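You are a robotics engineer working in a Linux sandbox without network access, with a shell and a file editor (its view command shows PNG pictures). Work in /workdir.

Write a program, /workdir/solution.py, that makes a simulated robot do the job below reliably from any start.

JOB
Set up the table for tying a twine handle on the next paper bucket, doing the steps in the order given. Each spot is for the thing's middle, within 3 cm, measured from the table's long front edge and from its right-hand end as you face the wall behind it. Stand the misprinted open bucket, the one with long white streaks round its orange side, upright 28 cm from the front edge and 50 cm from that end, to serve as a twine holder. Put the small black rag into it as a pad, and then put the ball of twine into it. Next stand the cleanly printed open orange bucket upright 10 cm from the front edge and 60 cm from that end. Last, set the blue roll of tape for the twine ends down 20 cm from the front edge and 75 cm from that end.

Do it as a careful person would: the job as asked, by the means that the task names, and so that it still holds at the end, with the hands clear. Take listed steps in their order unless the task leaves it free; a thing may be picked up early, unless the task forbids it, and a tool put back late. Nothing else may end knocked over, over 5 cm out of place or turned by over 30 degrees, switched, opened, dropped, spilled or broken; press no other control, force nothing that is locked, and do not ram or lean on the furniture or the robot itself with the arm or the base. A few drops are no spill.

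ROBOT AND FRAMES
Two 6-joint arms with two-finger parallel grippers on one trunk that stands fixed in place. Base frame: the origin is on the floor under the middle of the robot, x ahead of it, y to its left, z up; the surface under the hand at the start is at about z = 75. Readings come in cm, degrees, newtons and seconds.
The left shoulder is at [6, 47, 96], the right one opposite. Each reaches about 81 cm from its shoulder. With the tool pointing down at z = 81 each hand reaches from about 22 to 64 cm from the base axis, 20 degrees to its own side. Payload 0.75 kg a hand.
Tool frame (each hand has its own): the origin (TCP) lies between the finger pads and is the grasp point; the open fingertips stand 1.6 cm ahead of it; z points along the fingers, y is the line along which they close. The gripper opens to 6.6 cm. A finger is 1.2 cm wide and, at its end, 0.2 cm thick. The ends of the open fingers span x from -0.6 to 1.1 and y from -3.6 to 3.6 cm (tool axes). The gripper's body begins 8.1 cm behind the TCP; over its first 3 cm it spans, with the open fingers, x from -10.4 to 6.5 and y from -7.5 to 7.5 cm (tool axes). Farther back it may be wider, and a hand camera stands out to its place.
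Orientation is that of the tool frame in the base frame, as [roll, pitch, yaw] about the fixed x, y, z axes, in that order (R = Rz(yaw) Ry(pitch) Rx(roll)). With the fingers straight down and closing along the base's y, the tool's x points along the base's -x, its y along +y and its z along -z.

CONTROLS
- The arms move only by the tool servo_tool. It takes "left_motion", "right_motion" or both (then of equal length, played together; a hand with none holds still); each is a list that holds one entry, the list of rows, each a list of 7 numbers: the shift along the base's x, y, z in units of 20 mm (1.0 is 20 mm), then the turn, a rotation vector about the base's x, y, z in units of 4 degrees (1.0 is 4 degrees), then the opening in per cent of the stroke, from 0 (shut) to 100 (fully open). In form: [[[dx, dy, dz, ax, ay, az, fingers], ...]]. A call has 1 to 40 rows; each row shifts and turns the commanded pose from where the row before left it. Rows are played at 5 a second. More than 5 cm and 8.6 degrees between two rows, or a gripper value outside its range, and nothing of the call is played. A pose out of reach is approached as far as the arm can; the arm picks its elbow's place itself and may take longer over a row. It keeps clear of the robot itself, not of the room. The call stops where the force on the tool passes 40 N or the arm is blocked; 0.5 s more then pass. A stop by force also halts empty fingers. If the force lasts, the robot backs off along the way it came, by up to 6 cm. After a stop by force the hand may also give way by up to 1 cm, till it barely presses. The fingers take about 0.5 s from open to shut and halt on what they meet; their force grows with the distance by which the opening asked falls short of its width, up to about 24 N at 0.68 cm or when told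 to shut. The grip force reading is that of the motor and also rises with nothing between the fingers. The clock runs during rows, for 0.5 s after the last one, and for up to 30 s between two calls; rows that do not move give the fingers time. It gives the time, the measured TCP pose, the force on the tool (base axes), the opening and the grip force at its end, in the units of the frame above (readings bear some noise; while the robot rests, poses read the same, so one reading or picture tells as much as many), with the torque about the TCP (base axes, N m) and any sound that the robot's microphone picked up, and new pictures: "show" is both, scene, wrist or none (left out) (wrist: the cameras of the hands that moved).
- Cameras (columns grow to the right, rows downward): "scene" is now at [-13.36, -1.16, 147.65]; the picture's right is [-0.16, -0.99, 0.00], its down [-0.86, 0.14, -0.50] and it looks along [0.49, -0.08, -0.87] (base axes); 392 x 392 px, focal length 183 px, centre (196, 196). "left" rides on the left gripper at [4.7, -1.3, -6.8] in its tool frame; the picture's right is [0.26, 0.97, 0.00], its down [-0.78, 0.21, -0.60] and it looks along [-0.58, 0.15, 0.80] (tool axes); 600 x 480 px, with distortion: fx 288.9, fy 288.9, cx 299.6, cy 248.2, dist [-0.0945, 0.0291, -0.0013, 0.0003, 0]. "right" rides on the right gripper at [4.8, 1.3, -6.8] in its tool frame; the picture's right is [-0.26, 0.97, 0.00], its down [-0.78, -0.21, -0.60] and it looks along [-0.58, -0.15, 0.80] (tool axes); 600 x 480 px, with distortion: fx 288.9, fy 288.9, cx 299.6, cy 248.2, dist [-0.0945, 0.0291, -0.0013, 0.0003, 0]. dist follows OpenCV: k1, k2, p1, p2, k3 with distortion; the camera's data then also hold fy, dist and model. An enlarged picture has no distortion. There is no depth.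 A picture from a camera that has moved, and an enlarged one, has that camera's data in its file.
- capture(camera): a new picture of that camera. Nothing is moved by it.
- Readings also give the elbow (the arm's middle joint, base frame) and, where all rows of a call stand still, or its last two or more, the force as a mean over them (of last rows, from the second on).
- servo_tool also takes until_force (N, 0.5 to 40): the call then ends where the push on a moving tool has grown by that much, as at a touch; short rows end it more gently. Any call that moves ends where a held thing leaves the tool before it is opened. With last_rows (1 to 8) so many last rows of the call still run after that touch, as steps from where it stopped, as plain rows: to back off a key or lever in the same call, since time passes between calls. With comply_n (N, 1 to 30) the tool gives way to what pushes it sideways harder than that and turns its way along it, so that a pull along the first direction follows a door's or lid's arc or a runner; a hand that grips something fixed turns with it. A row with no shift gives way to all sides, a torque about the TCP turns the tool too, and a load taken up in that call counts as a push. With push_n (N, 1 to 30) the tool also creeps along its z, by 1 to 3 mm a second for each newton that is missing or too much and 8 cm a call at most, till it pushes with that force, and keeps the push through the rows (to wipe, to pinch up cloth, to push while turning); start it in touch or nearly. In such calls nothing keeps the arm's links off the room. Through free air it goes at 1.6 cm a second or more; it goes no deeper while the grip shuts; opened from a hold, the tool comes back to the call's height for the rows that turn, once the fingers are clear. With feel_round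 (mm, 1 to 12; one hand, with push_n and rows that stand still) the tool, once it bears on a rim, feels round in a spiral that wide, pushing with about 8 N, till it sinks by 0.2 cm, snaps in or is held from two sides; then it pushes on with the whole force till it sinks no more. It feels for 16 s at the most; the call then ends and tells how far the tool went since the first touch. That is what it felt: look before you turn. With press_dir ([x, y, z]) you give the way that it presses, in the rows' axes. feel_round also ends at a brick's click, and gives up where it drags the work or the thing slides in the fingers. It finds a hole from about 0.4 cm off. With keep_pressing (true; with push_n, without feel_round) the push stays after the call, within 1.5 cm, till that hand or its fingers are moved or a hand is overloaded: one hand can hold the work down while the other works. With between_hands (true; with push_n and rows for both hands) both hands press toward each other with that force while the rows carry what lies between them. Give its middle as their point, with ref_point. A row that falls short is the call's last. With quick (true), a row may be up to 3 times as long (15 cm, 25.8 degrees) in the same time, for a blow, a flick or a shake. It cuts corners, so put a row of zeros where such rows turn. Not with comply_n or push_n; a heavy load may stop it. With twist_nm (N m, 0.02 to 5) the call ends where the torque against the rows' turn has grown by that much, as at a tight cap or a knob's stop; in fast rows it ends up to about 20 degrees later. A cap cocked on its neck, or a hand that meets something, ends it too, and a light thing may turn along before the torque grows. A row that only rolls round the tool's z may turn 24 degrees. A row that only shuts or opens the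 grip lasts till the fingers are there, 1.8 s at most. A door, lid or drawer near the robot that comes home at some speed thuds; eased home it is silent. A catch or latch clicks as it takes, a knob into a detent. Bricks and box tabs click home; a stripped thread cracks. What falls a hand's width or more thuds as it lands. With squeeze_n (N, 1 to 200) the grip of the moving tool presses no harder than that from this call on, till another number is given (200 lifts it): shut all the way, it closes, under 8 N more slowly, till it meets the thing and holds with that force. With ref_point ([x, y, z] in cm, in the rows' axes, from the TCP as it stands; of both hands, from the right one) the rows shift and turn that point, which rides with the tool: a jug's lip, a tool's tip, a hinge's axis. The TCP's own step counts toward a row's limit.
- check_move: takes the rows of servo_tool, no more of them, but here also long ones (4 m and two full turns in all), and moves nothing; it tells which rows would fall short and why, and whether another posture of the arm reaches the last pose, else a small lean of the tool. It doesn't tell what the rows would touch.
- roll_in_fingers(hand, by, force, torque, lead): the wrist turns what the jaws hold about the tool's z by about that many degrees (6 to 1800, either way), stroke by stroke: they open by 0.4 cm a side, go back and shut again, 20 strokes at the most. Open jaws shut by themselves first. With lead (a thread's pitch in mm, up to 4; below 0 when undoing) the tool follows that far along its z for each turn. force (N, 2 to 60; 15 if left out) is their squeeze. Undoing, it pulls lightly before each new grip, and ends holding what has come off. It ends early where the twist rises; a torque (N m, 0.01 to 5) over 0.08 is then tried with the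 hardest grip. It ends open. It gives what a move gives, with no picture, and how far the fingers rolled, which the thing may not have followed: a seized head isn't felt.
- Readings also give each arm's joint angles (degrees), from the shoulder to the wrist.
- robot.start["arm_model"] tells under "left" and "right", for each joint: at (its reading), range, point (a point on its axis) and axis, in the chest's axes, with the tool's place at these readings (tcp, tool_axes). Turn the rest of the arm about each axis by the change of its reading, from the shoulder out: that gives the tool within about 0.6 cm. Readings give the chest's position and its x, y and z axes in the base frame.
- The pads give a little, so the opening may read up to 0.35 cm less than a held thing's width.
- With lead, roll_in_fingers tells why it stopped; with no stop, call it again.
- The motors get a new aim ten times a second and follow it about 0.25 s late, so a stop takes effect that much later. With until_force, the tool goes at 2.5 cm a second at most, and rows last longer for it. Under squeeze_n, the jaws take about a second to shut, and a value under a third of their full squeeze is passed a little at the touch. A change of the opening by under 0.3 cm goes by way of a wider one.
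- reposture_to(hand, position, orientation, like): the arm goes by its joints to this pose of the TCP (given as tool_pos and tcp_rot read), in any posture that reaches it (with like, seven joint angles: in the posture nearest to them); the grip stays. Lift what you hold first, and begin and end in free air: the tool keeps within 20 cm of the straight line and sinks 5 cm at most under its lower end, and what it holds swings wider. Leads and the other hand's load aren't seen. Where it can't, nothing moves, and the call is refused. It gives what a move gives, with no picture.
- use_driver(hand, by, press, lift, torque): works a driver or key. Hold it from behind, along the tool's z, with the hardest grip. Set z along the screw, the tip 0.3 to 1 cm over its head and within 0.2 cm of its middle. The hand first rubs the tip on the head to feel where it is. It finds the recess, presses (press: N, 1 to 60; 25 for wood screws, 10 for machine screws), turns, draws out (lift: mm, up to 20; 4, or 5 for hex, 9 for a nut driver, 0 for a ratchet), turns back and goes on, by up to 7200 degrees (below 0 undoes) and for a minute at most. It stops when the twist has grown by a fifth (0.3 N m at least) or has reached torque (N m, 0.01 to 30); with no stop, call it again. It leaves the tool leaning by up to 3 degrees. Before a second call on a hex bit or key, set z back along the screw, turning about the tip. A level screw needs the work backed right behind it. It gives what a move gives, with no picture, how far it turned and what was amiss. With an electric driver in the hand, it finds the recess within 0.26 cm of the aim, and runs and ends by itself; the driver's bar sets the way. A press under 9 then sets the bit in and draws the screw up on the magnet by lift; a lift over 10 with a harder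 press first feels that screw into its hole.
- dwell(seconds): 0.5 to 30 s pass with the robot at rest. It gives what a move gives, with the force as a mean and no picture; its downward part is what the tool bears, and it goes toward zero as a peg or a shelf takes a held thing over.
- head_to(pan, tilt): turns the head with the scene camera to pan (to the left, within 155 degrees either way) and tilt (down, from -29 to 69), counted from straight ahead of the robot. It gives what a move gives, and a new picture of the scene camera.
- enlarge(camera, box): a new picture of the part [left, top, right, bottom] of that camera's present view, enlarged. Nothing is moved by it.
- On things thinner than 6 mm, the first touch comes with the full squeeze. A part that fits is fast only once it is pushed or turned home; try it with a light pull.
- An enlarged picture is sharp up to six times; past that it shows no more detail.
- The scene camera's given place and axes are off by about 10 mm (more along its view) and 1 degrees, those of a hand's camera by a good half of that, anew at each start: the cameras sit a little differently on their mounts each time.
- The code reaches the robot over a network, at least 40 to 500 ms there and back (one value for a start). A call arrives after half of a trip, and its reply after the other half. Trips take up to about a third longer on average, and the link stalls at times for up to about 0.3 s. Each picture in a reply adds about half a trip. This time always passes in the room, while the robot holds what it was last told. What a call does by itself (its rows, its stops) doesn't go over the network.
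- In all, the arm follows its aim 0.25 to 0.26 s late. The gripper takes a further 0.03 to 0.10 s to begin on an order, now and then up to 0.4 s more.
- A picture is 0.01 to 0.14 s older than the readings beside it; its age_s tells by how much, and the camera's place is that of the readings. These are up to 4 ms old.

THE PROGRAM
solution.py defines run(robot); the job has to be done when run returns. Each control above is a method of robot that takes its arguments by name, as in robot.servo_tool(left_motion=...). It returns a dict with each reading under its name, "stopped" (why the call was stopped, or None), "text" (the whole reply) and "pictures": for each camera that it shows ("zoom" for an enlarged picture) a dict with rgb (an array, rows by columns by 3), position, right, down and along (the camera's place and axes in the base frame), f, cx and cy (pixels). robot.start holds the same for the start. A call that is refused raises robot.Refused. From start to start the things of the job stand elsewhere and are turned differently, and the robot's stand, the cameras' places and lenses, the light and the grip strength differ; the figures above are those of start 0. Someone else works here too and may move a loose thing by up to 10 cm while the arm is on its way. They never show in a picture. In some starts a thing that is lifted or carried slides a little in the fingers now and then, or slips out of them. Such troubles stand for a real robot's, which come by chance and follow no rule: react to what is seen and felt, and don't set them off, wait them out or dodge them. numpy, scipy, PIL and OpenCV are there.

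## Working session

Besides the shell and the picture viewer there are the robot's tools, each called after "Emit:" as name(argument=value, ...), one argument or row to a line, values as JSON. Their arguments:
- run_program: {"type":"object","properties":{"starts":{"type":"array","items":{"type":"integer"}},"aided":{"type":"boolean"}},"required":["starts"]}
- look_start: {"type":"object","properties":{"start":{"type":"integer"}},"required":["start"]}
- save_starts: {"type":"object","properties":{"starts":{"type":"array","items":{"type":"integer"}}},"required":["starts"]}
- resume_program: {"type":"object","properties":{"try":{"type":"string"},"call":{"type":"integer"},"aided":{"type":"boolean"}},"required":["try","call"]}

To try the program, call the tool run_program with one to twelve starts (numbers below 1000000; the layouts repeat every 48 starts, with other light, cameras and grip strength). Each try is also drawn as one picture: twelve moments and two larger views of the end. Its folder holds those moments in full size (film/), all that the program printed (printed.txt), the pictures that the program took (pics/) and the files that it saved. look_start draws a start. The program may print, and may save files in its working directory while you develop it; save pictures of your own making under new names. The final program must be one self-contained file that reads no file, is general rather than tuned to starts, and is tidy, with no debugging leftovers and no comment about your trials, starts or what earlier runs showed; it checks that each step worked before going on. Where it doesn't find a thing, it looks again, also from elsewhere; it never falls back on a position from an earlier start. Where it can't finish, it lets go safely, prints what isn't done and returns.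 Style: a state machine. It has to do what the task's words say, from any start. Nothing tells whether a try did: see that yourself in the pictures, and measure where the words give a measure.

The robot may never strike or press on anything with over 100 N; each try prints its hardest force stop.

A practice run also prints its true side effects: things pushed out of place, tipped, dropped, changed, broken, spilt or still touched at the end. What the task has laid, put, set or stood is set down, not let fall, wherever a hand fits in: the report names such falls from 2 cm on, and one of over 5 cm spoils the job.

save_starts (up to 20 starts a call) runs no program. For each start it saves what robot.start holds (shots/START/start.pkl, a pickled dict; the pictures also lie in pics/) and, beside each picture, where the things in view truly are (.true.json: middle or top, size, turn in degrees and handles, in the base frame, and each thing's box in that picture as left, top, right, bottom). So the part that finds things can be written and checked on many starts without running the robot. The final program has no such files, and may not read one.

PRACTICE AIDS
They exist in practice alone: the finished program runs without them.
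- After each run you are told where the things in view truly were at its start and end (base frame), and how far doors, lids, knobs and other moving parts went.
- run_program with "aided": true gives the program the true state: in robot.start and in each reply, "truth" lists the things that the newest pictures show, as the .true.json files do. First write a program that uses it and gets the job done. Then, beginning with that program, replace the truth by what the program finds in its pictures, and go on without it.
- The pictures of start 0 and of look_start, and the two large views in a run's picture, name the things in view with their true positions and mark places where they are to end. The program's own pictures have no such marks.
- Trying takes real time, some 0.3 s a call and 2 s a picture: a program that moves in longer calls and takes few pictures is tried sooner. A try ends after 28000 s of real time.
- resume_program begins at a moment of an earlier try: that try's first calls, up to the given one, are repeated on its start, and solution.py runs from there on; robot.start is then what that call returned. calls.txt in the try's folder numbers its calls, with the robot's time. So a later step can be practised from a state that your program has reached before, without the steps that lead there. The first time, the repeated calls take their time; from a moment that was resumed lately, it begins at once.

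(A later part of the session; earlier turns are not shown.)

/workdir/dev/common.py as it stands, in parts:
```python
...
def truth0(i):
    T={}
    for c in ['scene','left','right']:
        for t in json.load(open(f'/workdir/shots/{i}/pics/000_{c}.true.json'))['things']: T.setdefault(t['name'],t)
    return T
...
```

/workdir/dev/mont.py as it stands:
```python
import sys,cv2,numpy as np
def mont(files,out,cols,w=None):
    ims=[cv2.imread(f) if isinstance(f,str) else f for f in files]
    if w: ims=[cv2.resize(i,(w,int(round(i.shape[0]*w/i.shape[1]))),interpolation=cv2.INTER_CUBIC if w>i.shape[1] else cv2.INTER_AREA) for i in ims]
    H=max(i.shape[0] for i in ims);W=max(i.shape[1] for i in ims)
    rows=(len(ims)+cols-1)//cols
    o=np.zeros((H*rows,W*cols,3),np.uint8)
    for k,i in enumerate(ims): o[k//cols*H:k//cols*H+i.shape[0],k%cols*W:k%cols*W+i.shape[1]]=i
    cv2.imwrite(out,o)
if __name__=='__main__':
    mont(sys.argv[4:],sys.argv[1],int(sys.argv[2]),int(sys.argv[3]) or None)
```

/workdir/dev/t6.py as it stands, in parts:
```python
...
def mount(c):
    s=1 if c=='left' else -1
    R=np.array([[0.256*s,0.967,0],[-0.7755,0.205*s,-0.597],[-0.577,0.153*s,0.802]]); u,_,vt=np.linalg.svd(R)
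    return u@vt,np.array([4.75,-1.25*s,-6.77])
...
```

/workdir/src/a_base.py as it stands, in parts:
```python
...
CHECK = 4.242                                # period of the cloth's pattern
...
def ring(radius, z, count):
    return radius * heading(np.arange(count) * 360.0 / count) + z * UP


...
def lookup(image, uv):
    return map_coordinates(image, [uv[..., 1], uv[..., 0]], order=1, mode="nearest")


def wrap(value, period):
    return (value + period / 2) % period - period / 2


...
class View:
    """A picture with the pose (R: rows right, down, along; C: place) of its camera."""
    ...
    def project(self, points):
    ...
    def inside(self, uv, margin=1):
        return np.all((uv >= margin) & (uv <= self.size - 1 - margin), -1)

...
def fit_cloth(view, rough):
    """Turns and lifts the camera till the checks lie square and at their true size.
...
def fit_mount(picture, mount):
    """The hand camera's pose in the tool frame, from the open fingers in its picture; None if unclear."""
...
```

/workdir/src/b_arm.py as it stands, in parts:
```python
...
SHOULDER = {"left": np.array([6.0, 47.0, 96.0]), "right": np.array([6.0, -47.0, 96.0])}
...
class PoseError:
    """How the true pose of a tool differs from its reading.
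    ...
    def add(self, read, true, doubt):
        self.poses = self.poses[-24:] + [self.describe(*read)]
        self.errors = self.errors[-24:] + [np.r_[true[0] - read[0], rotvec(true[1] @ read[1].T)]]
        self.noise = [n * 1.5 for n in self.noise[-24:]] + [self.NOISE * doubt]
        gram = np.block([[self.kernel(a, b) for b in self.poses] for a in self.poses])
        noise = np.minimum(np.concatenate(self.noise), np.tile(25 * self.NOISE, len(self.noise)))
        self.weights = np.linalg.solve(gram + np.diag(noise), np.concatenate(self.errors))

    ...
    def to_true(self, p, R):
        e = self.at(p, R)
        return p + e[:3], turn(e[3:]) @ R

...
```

View /workdir/dev/m1.png

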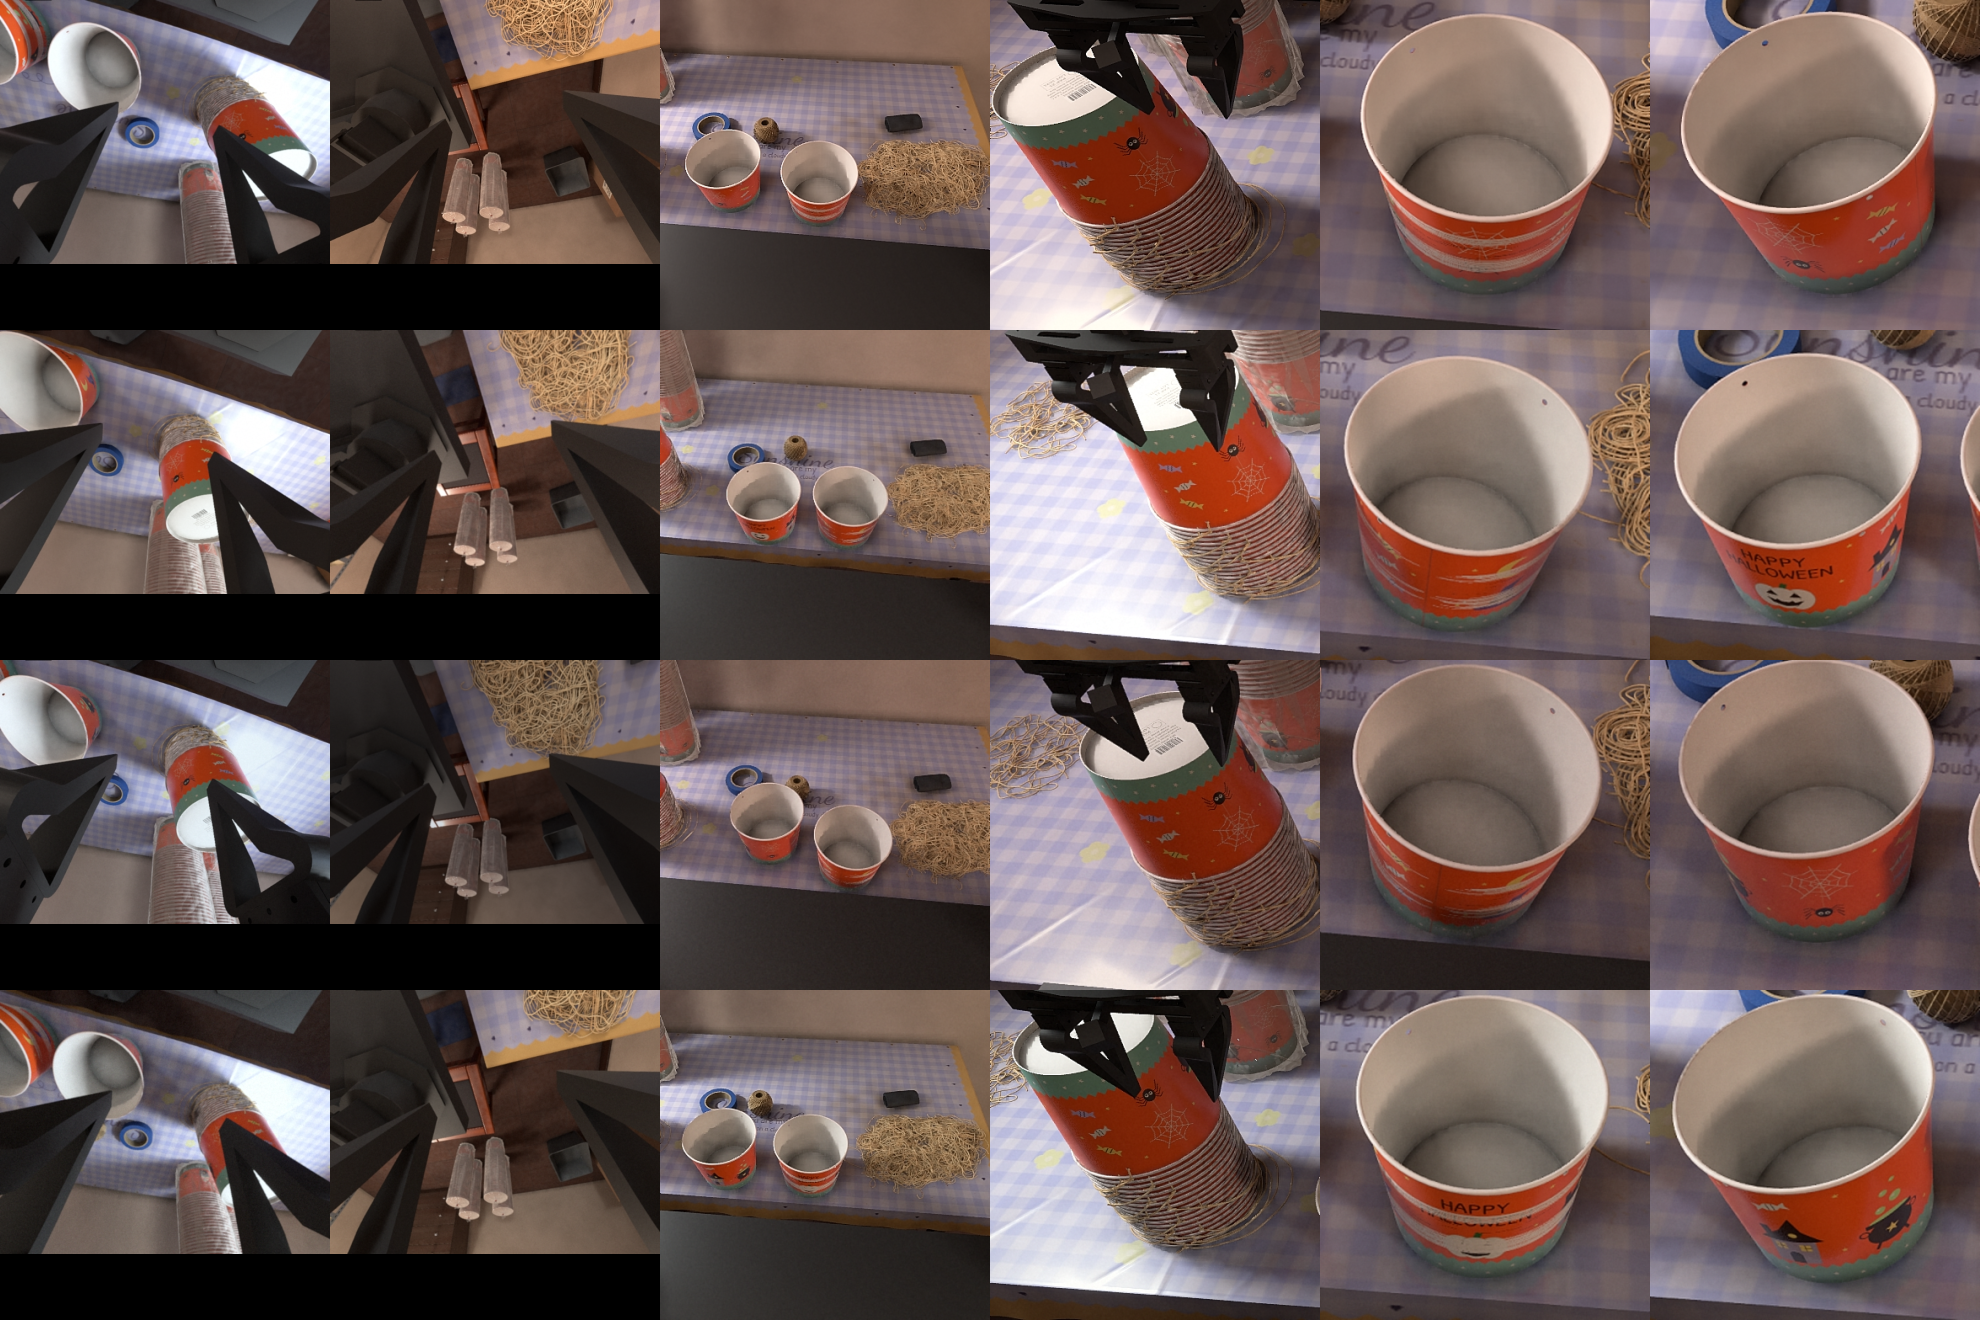

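```bash
cd /workdir; cat > dev/mkdata.py <<'EOF'
import sys,pickle,glob,json
sys.path.insert(0,'/workdir/dev'); exec(open('/workdir/src/a_base.py').read()); exec(open('/workdir/src/b_arm.py').read())
from common import truth0
def nominal(side):
    k=1 if side=='left' else -1
    return (Rotation.from_matrix([[0.256*k,0.967,0],[-0.7755,0.205*k,-0.597],[-0.577,0.153*k,0.802]]).as_matrix(),np.array([4.75,-1.25*k,-6.77]))
def read(r,s): return np.array(r[s+'_tool_pos']),Rotation.from_euler('xyz',r[s+'_tcp_rot'],degrees=True).as_matrix()
def process(log,tag,T=None):
    out=[];T=dict(T or {});last=log[0];err={s:PoseError(s) for s in SHOULDER};mount={};col={};offs={}
    for n,r in enumerate(log):
        for t in (r.get('truth') or [])[::-1]: T[t['name']]=t
        if 'left_tool_pos' in r: last=r
        c=T['work table']['centre']; corner=np.array([c[0]-36.05,c[1]-119.6]); phase=-(corner+[.76,.78])
        for cam,pic in (r.get('pictures') or {}).items():
            v=View(pic); d=dict(tag=f'{tag}_{n}_{cam}',cam=cam,truth=dict(T),corner=corner,pic=pic,readings={k:x for k,x in last.items() if k not in('pictures','truth','text','arm_model')})
            if cam in SHOULDER:
                if cam not in mount: mount[cam]=fit_mount(pic,nominal(cam)) or nominal(cam)
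                m=mount[cam]; p,R=err[cam].to_true(*read(last,cam)); v.R=m[0]@R.T; v.C=p+R@m[1]
                f=fit_cloth(v,err[cam].weights is None)
                if f:
                    R2=v.R.T@m[0]; p2=v.C-R2@m[1]
                    s=wrap(f[0]-phase+(p2-p)[:2],CHECK)-(p2-p)[:2]; v.C=v.C+np.r_[s,0]; p2=p2+np.r_[s,0]
                    if n==0: offs[cam]=(p2-p)[:2]
                    err[cam].add(read(last,cam),(p2,R2),max(1,800/f[1])); p,R=p2,R2; col[cam]=v.cloth_colour
                d.update(pose=(p,R),mount=m,opening=last[cam+'_gripper_width'])
            elif cam=='zoom':
                f=fit_cloth(v,True)
                if f: col[cam]=v.cloth_colour; d['shift']=wrap(f[0]-phase,CHECK)
            else: continue
            d.update(R=v.R,C=v.C,fitted=bool(f),cloth=col.get(cam)); out.append(d)
    print(tag,'hand difference',(offs['left']-offs['right']).round(2),[ (d['shift'].round(1) if 'shift' in d else None) for d in out if d['cam']=='zoom'])
    return out
if __name__=='__main__':
    D=[]
    for i in range(32): D+=process([pickle.load(open(f'/workdir/shots/{i}/start.pkl','rb'))],f's{i}',truth0(i))
    for d in sorted(glob.glob('/workdir/runs/010_*'))+['/workdir/runs/008_start0','/workdir/runs/009_start0']:
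        D+=process(pickle.load(open(d+'/log.pkl','rb'))[0],d.split('/')[-1])
    pickle.dump(D,open('/workdir/dev/data.pkl','wb')); print(len(D))
EOF
python3 dev/mkdata.py 2>&1 | sed 's/array//g'
```

```text
s0 hand difference [ 0.2  -0.59] []
s1 hand difference [-0.56  1.28] []
s2 hand difference [ 0.41 -0.06] []
s3 hand difference [-0.   1.1] []
s4 hand difference [-1.03  0.96] []
s5 hand difference [ 0.63 -0.71] []
s6 hand difference [-0.44 -0.43] []
s7 hand difference [-0.07 -0.14] []
s8 hand difference [-0.22 -0.13] []
s9 hand difference [-0.19  0.17] []
s10 hand difference [0.02 0.23] []
s11 hand difference [ 0.19 -0.51] []
s12 hand difference [ 0.31 -0.9 ] []
s13 hand difference [-0.31  0.7 ] []
s14 hand difference [0.23 0.54] []
s15 hand difference [0.32 0.02] []
s16 hand difference [0.08 0.85] []
s17 hand difference [0.02 0.25] []
s18 hand difference [-0.66 -0.43] []
s19 hand difference [-0.11 -0.72] []
s20 hand difference [0.2  0.64] []
s21 hand difference [-0.53  0.36] []
s22 hand difference [-0.06 -0.51] []
s23 hand difference [-0.38  0.59] []
s24 hand difference [-0.31 -0.4 ] []
s25 hand difference [0.33 0.24] []
s26 hand difference [-0.08 -0.4 ] []
s27 hand difference [ 0.3  -0.43] []
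s28 hand difference [ 0.31 -0.37] []
s29 hand difference [ 0.12 -1.6 ] []
s30 hand difference [-0.33  0.39] []
s31 hand difference [-0.09  0.4 ] []
010_start12 hand difference [ 0.31 -0.9 ] [([ 0.1, -0.4]), ([ 0.5, -0.4]), None, None]
010_start16 hand difference [0.08 0.85] [([0.1, 0. ]), None, None, None]
010_start2 hand difference [ 0.41 -0.06] [([ 0.3, -0.7]), ([ 0.6, -0.6]), None, None]
010_start23 hand difference [-0.38  0.59] [([ 0.4, -0.4]), ([ 0.6, -0.9]), None, None]
010_start3 hand difference [-0.   1.1] [([-0.2, -1.3]), None, None, None]
010_start4 hand difference [-1.03  0.96] [([-0.4, -0.3]), None, None, None]
008_start0 hand difference [ 0.2  -0.59] [([ 0.6, -0.8]), ([ 0.5, -0.9])]
009_start0 hand difference [ 0.2  -0.59] [([ 0.5, -0.8]), ([ 0.5, -0.9]), ([ 0.5, -0.9])]
179
```

```bash
cd /workdir; cat > dev/t10.py <<'EOF'
import sys,pickle
sys.path.insert(0,'/workdir/dev'); exec(open('/workdir/src/a_base.py').read())
from mont import mont
D=pickle.load(open('/workdir/dev/data.pkl','rb'))
ims=[]
for d in D:
    if d['cloth'] is None: continue
    if d['tag'] not in sys.argv[1:]: continue
    v=View(d['pic']); L=np.log(v.smooth+4)-np.log(d['cloth']+4)
    warm=L[...,0]-L[...,2]; red=L[...,0]-L[...,1]; br=L.mean(2)
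    def cm(a,lo,hi): return cv2.applyColorMap((np.clip((a-lo)/(hi-lo),0,1)*255).astype(np.uint8),cv2.COLORMAP_TURBO)
    print(d['tag'],d['cloth'].round())
    ims+=[v.rgb[:,:,::-1].copy(),cm(warm,-1,1.5),cm(red-warm*.5,-.5,.5),cm(br,-2,1)]
ims=[cv2.resize(i,(450,360)) for i in ims]
mont(ims,'/workdir/dev/m1.png',4)
EOF
python3 -c "
import pickle;print([d['tag'] for d in pickle.load(open('/workdir/dev/data.pkl','rb'))][64:])" | cut -c1-3500; python3 dev/t10.py s3_0_left s12_0_right 010_start4_6_zoom 009_start0_34_left 009_start0_60_left
```

```text
['010_start12_0_right', '010_start12_0_left', '010_start12_2_left', '010_start12_4_right', '010_start12_6_zoom', '010_start12_7_zoom', '010_start12_8_zoom', '010_start12_9_zoom', '010_start16_0_right', '010_start16_0_left', '010_start16_2_left', '010_start16_4_right', '010_start16_6_zoom', '010_start16_7_zoom', '010_start16_8_zoom', '010_start16_9_zoom', '010_start2_0_right', '010_start2_0_left', '010_start2_2_left', '010_start2_4_right', '010_start2_6_zoom', '010_start2_7_zoom', '010_start2_8_zoom', '010_start2_9_zoom', '010_start23_0_right', '010_start23_0_left', '010_start23_2_left', '010_start23_4_right', '010_start23_6_zoom', '010_start23_7_zoom', '010_start23_8_zoom', '010_start23_9_zoom', '010_start3_0_right', '010_start3_0_left', '010_start3_2_left', '010_start3_4_right', '010_start3_6_zoom', '010_start3_7_zoom', '010_start3_8_zoom', '010_start3_9_zoom', '010_start4_0_right', '010_start4_0_left', '010_start4_2_left', '010_start4_4_right', '010_start4_6_zoom', '010_start4_7_zoom', '010_start4_8_zoom', '010_start4_9_zoom', '008_start0_0_right', '008_start0_0_left', '008_start0_3_right', '008_start0_5_right', '008_start0_7_right', '008_start0_11_right', '008_start0_12_right', '008_start0_13_right', '008_start0_14_right',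 '008_start0_15_right', '008_start0_16_right', '008_start0_17_right', '008_start0_19_right', '008_start0_21_right', '008_start0_23_right', '008_start0_26_right', '008_start0_27_right', '008_start0_28_right', '008_start0_29_zoom', '008_start0_30_right', '008_start0_31_zoom', '008_start0_32_right', '008_start0_33_right', '008_start0_34_right', '008_start0_35_right', '009_start0_0_right', '009_start0_0_left', '009_start0_3_right', '009_start0_5_right', '009_start0_8_right', '009_start0_10_right', '009_start0_11_right', '009_start0_13_right', '009_start0_15_right', '009_start0_17_right', '009_start0_19_right', '009_start0_22_right', '009_start0_23_right', '009_start0_24_zoom', '009_start0_25_right', '009_start0_26_zoom', '009_start0_27_right', '009_start0_28_right', '009_start0_29_right', '009_start0_30_right', '009_start0_31_zoom', '009_start0_34_left', '009_start0_36_left', '009_start0_40_left', '009_start0_41_left', '009_start0_42_left', '009_start0_43_left', '009_start0_44_left', '009_start0_45_left', '009_start0_48_left', '009_start0_50_left', '009_start0_53_left', '009_start0_55_left', '009_start0_56_left', '009_start0_58_left', '009_start0_60_left', '009_start0_62_left', '009_start0_65_left', '009_start0_66_left', '009_start0_67_left', '009_start0_68_left', '009_start0_70_left']
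s3_0_left [122. 112. 122.]
s12_0_right [143. 131. 141.]
010_start4_6_zoom [117. 100. 108.]
009_start0_34_left [141. 127. 143.]
009_start0_60_left [143. 131. 148.]
```

View /workdir/dev/m1.png

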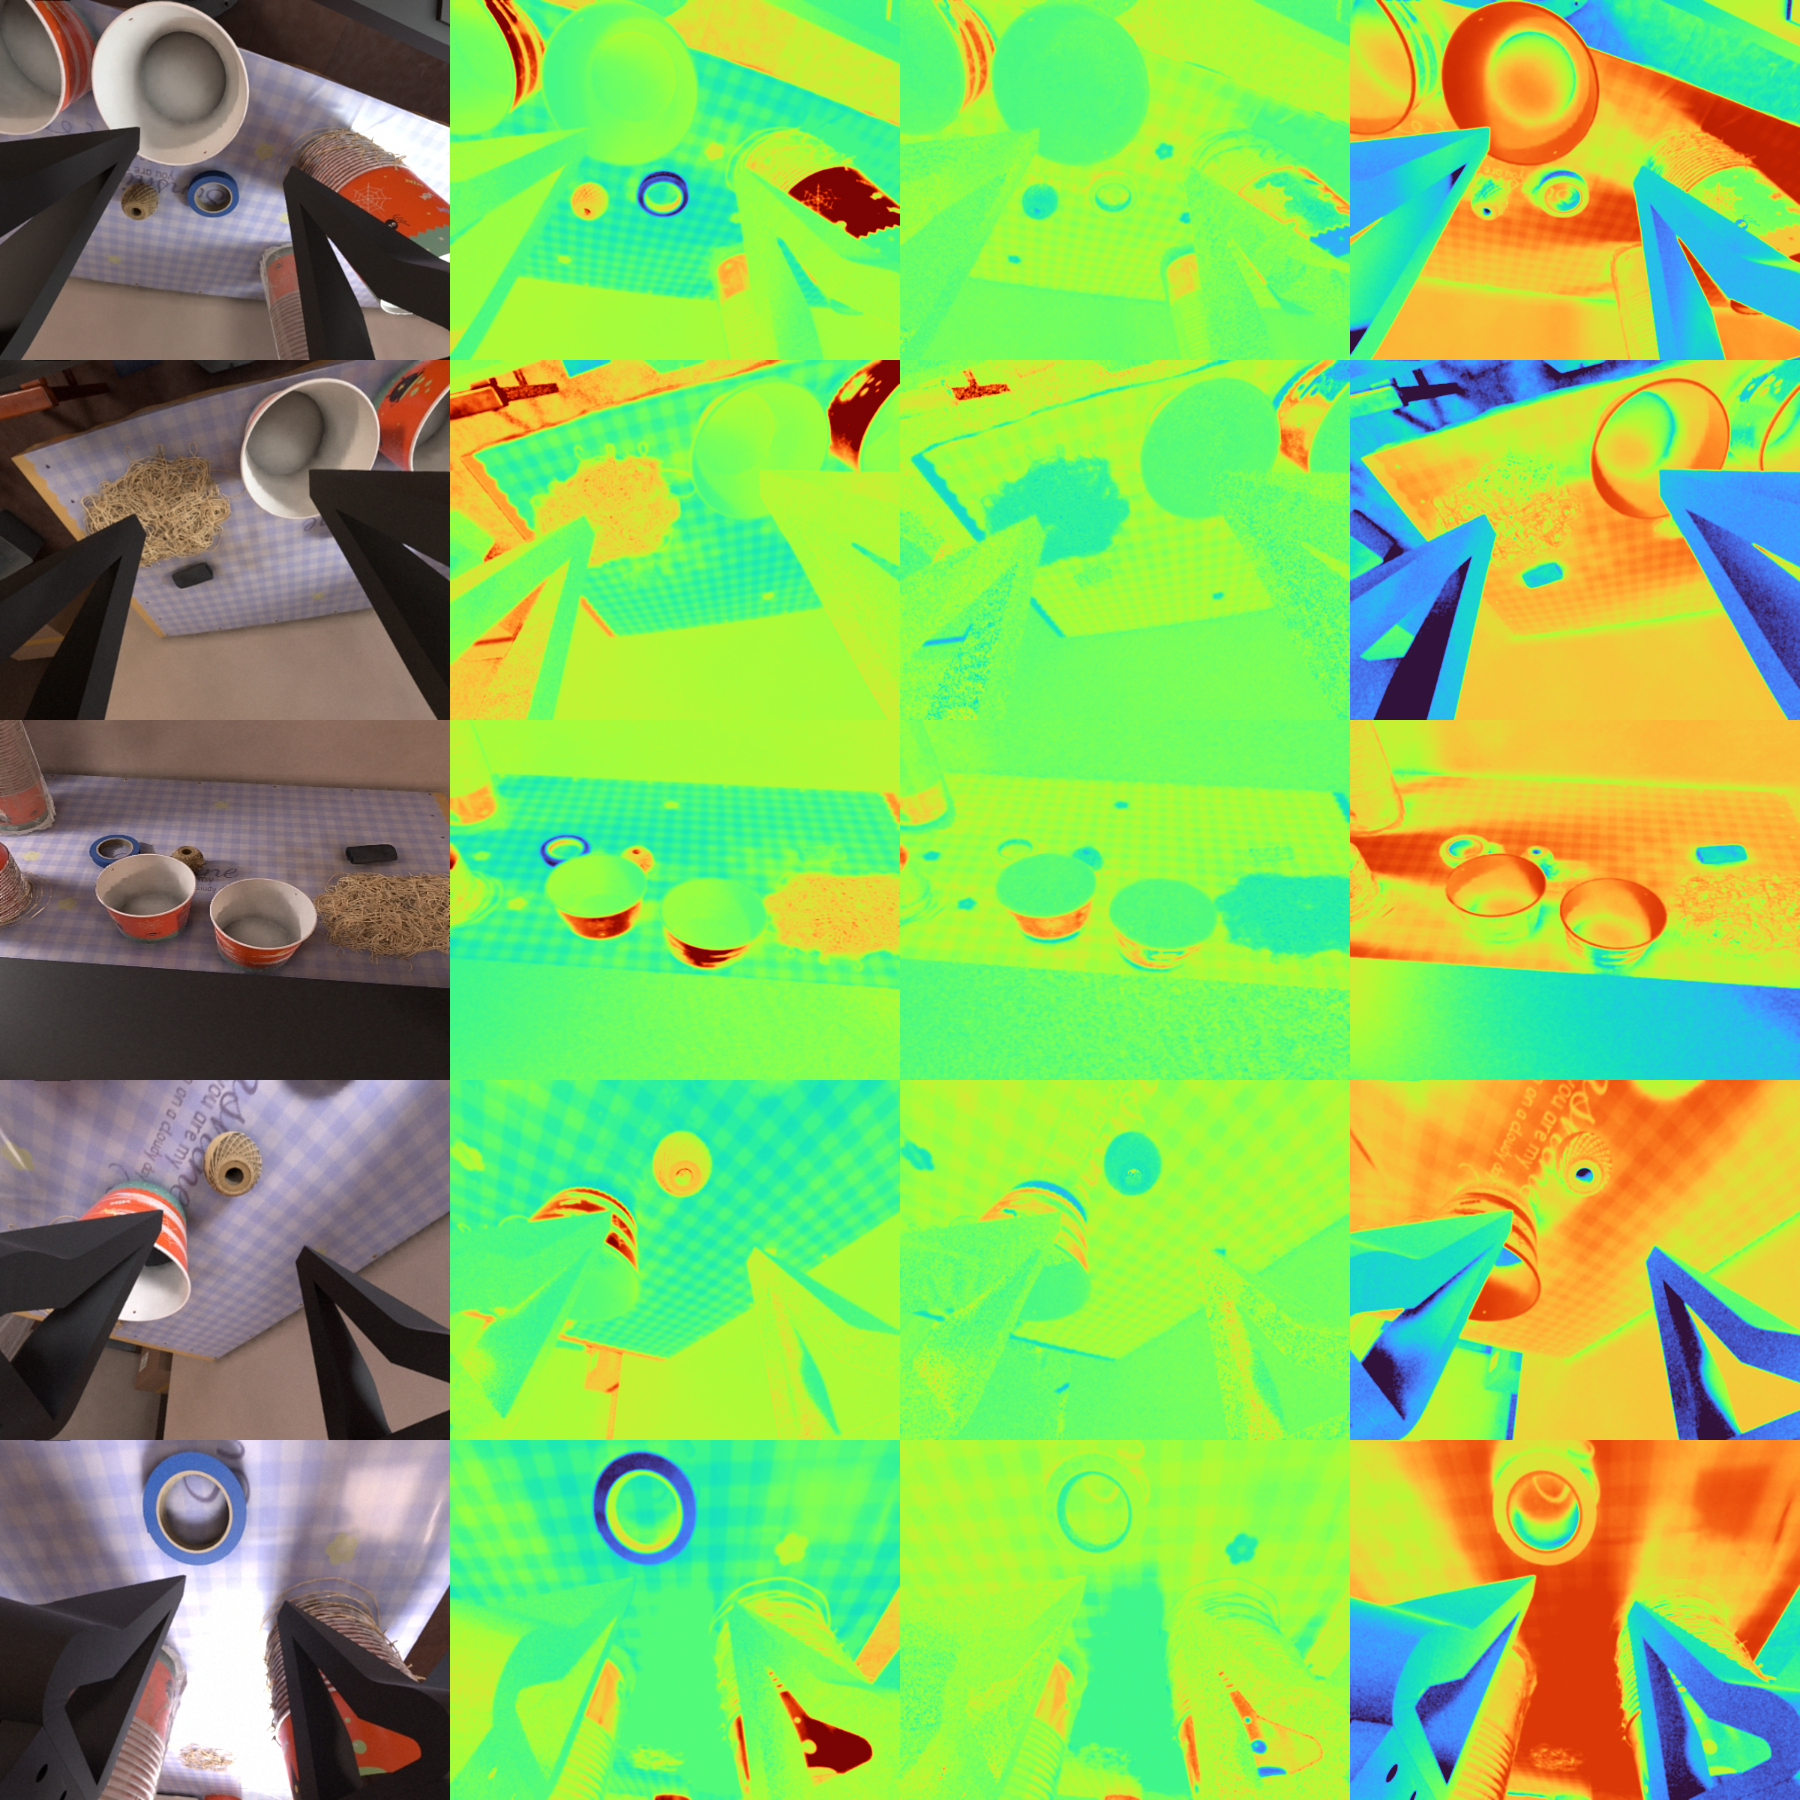

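```bash
cd /workdir; cat > dev/t11.py <<'EOF'
import sys,pickle
sys.path.insert(0,'/workdir/dev'); exec(open('/workdir/src/a_base.py').read())
D=pickle.load(open('/workdir/dev/data.pkl','rb'))
S={}
for d in D:
    if d['cloth'] is None or not d['fitted']: continue
    v=View(d['pic']); v.R=d['R']; v.C=d['C']+(np.r_[d['shift'],0] if 'shift' in d else 0)
    L=np.log(v.smooth+4)-np.log(d['cloth']+4)
    f=np.dstack([L[...,0]-L[...,2],(L[...,0]+L[...,2])/2-L[...,1],L.mean(2)])
    T=d['truth']
    def add(n,P,dark=False):
        uv=v.project(P); ok=v.inside(uv)
        if ok.mean()<.6: return
        x=np.stack([lookup(f[...,i],uv[ok]) for i in range(3)],1)
        if not dark:
            if (x[:,2]<-.9).mean()>.15: return
        if d['cam']!='zoom' and (uv[:,1]>200).any() and not(230<uv[:,0].mean()<380): return
        S.setdefault((n,d['cam']=='zoom'),[]).append(np.percentile(x,[15,50,85],axis=0))
    if 'ball of twine' in T: add('ball',np.array(T['ball of twine']['centre'])+np.r_[ring(2.5,0,12),ring(1.5,0,12)])
    if 'masking tape' in T: add('tape',np.array(T['masking tape']['centre'])+ring(4.9,1.25,24))
    if 'rag' in T: add('rag',np.array(T['rag']['centre'])+ring(1.2,0.5,24),True)
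    for n in('blank bucket','misprinted bucket'):
        if n in T: add('white',np.array(T[n]['centre'])+ring(7.3,7.2,24))
    add('heap',np.r_[d['corner']+[19,23],77]+ring(4,0,30))
for k,a in sorted(S.items()):
    a=np.array(a); print(k,len(a))
    for i,n in enumerate(['warm','magenta','bright']): print('    ',n,'p15 min/med',a[:,0,i].min().round(2),np.median(a[:,0,i]).round(2),' p50 range',np.percentile(a[:,1,i],[0,10,50,90,100]).round(2),' p85 med/max',np.median(a[:,2,i]).round(2),a[:,2,i].max().round(2))
print(np.array([d['cloth'] for d in D if d['fitted']]).min(0),np.array([d['cloth'] for d in D if d['fitted']]).max(0))
EOF
python3 dev/t11.py
```

```text
('ball', False) 21
     warm p15 min/med -0.04 0.47  p50 range [-0.03  0.41  0.55  0.59  0.6 ]  p85 med/max 0.65 0.84
     magenta p15 min/med -0.16 -0.15  p50 range [-0.15 -0.14 -0.13 -0.09  0.06]  p85 med/max -0.12 0.25
     bright p15 min/med -0.82 -0.72  p50 range [-0.6  -0.33 -0.2   0.04  0.09]  p85 med/max 0.01 0.53
('ball', True) 8
     warm p15 min/med 0.08 0.5  p50 range [0.55 0.56 0.57 0.61 0.62]  p85 med/max 0.74 0.85
     magenta p15 min/med -0.16 -0.15  p50 range [-0.14 -0.14 -0.13 -0.13 -0.12]  p85 med/max -0.1 -0.08
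     bright p15 min/med -0.73 -0.71  p50 range [-0.53 -0.47 -0.22 -0.2  -0.2 ]  p85 med/max -0.1 0.5
('heap', False) 5
     warm p15 min/med 0.46 0.49  p50 range [0.5  0.52 0.56 0.61 0.62]  p85 med/max 0.63 0.78
     magenta p15 min/med -0.15 -0.14  p50 range [-0.14 -0.13 -0.13 -0.13 -0.13]  p85 med/max -0.12 -0.12
     bright p15 min/med -0.76 -0.42  p50 range [-0.35 -0.33 -0.24 -0.15 -0.11]  p85 med/max -0.01 0.05
('heap', True) 11
     warm p15 min/med 0.46 0.49  p50 range [0.53 0.53 0.55 0.56 0.57]  p85 med/max 0.63 0.66
     magenta p15 min/med -0.15 -0.14  p50 range [-0.14 -0.14 -0.13 -0.13 -0.12]  p85 med/max -0.12 -0.11
     bright p15 min/med -0.45 -0.3  p50 range [-0.27 -0.24 -0.19 -0.12 -0.12]  p85 med/max -0.03 0.03
('rag', False) 62
     warm p15 min/med -0.07 0.03  p50 range [-0.01  0.02  0.06  0.11  1.23]  p85 med/max 0.08 1.34
     magenta p15 min/med -0.14 -0.06  p50 range [-0.12 -0.06 -0.05 -0.04  0.19]  p85 med/max -0.04 0.25
     bright p15 min/med -2.89 -1.25  p50 range [-2.29 -1.38 -1.19 -1.12 -0.5 ]  p85 med/max -1.12 -0.36
('rag', True) 11
     warm p15 min/med -0.07 0.06  p50 range [0.04 0.05 0.08 0.1  0.77]  p85 med/max 0.12 1.27
     magenta p15 min/med -0.1 -0.07  p50 range [-0.07 -0.06 -0.05 -0.04  0.12]  p85 med/max -0.04 0.23
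     bright p15 min/med -2.51 -1.21  p50 range [-1.28 -1.19 -1.1  -1.01 -0.54]  p85 med/max -1.02 -0.03
('tape', False) 50
     warm p15 min/med -1.0 -0.93  p50 range [-0.88 -0.87 -0.83 -0.63  0.46]  p85 med/max -0.77 0.75
     magenta p15 min/med -0.12 -0.04  p50 range [-0.1  -0.03 -0.02 -0.01 -0.  ]  p85 med/max -0.01 0.19
     bright p15 min/med -0.86 -0.26  p50 range [-0.46 -0.37 -0.19 -0.03  0.5 ]  p85 med/max -0.1 0.56
('tape', True) 6
     warm p15 min/med -0.9 -0.85  p50 range [-0.78 -0.77 -0.75 -0.49 -0.26]  p85 med/max -0.07 0.23
     magenta p15 min/med -0.08 -0.04  p50 range [-0.03 -0.02 -0.01  0.    0.01]  p85 med/max 0.02 0.03
     bright p15 min/med -0.45 -0.38  p50 range [-0.41 -0.36 -0.23 -0.11 -0.07]  p85 med/max 0.02 0.2
('white', False) 71
     warm p15 min/med -0.02 0.05  p50 range [0.11 0.15 0.18 0.21 0.26]  p85 med/max 0.21 0.56
     magenta p15 min/med -0.14 -0.09  p50 range [-0.1  -0.09 -0.08 -0.08 -0.07]  p85 med/max -0.08 -0.07
     bright p15 min/med -0.76 0.03  p50 range [0.01 0.2  0.28 0.38 0.45]  p85 med/max 0.6 0.86
('white', True) 17
     warm p15 min/med 0.02 0.05  p50 range [0.08 0.1  0.16 0.19 0.2 ]  p85 med/max 0.21 0.25
     magenta p15 min/med -0.1 -0.09  p50 range [-0.09 -0.09 -0.08 -0.08 -0.08]  p85 med/max -0.08 -0.07
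     bright p15 min/med -0.58 -0.08  p50 range [-0.11  0.11  0.16  0.29  0.47]  p85 med/max 0.54 0.63
[80.5881  68.83539 64.90006] [161.27182 158.82976 193.70837]
```

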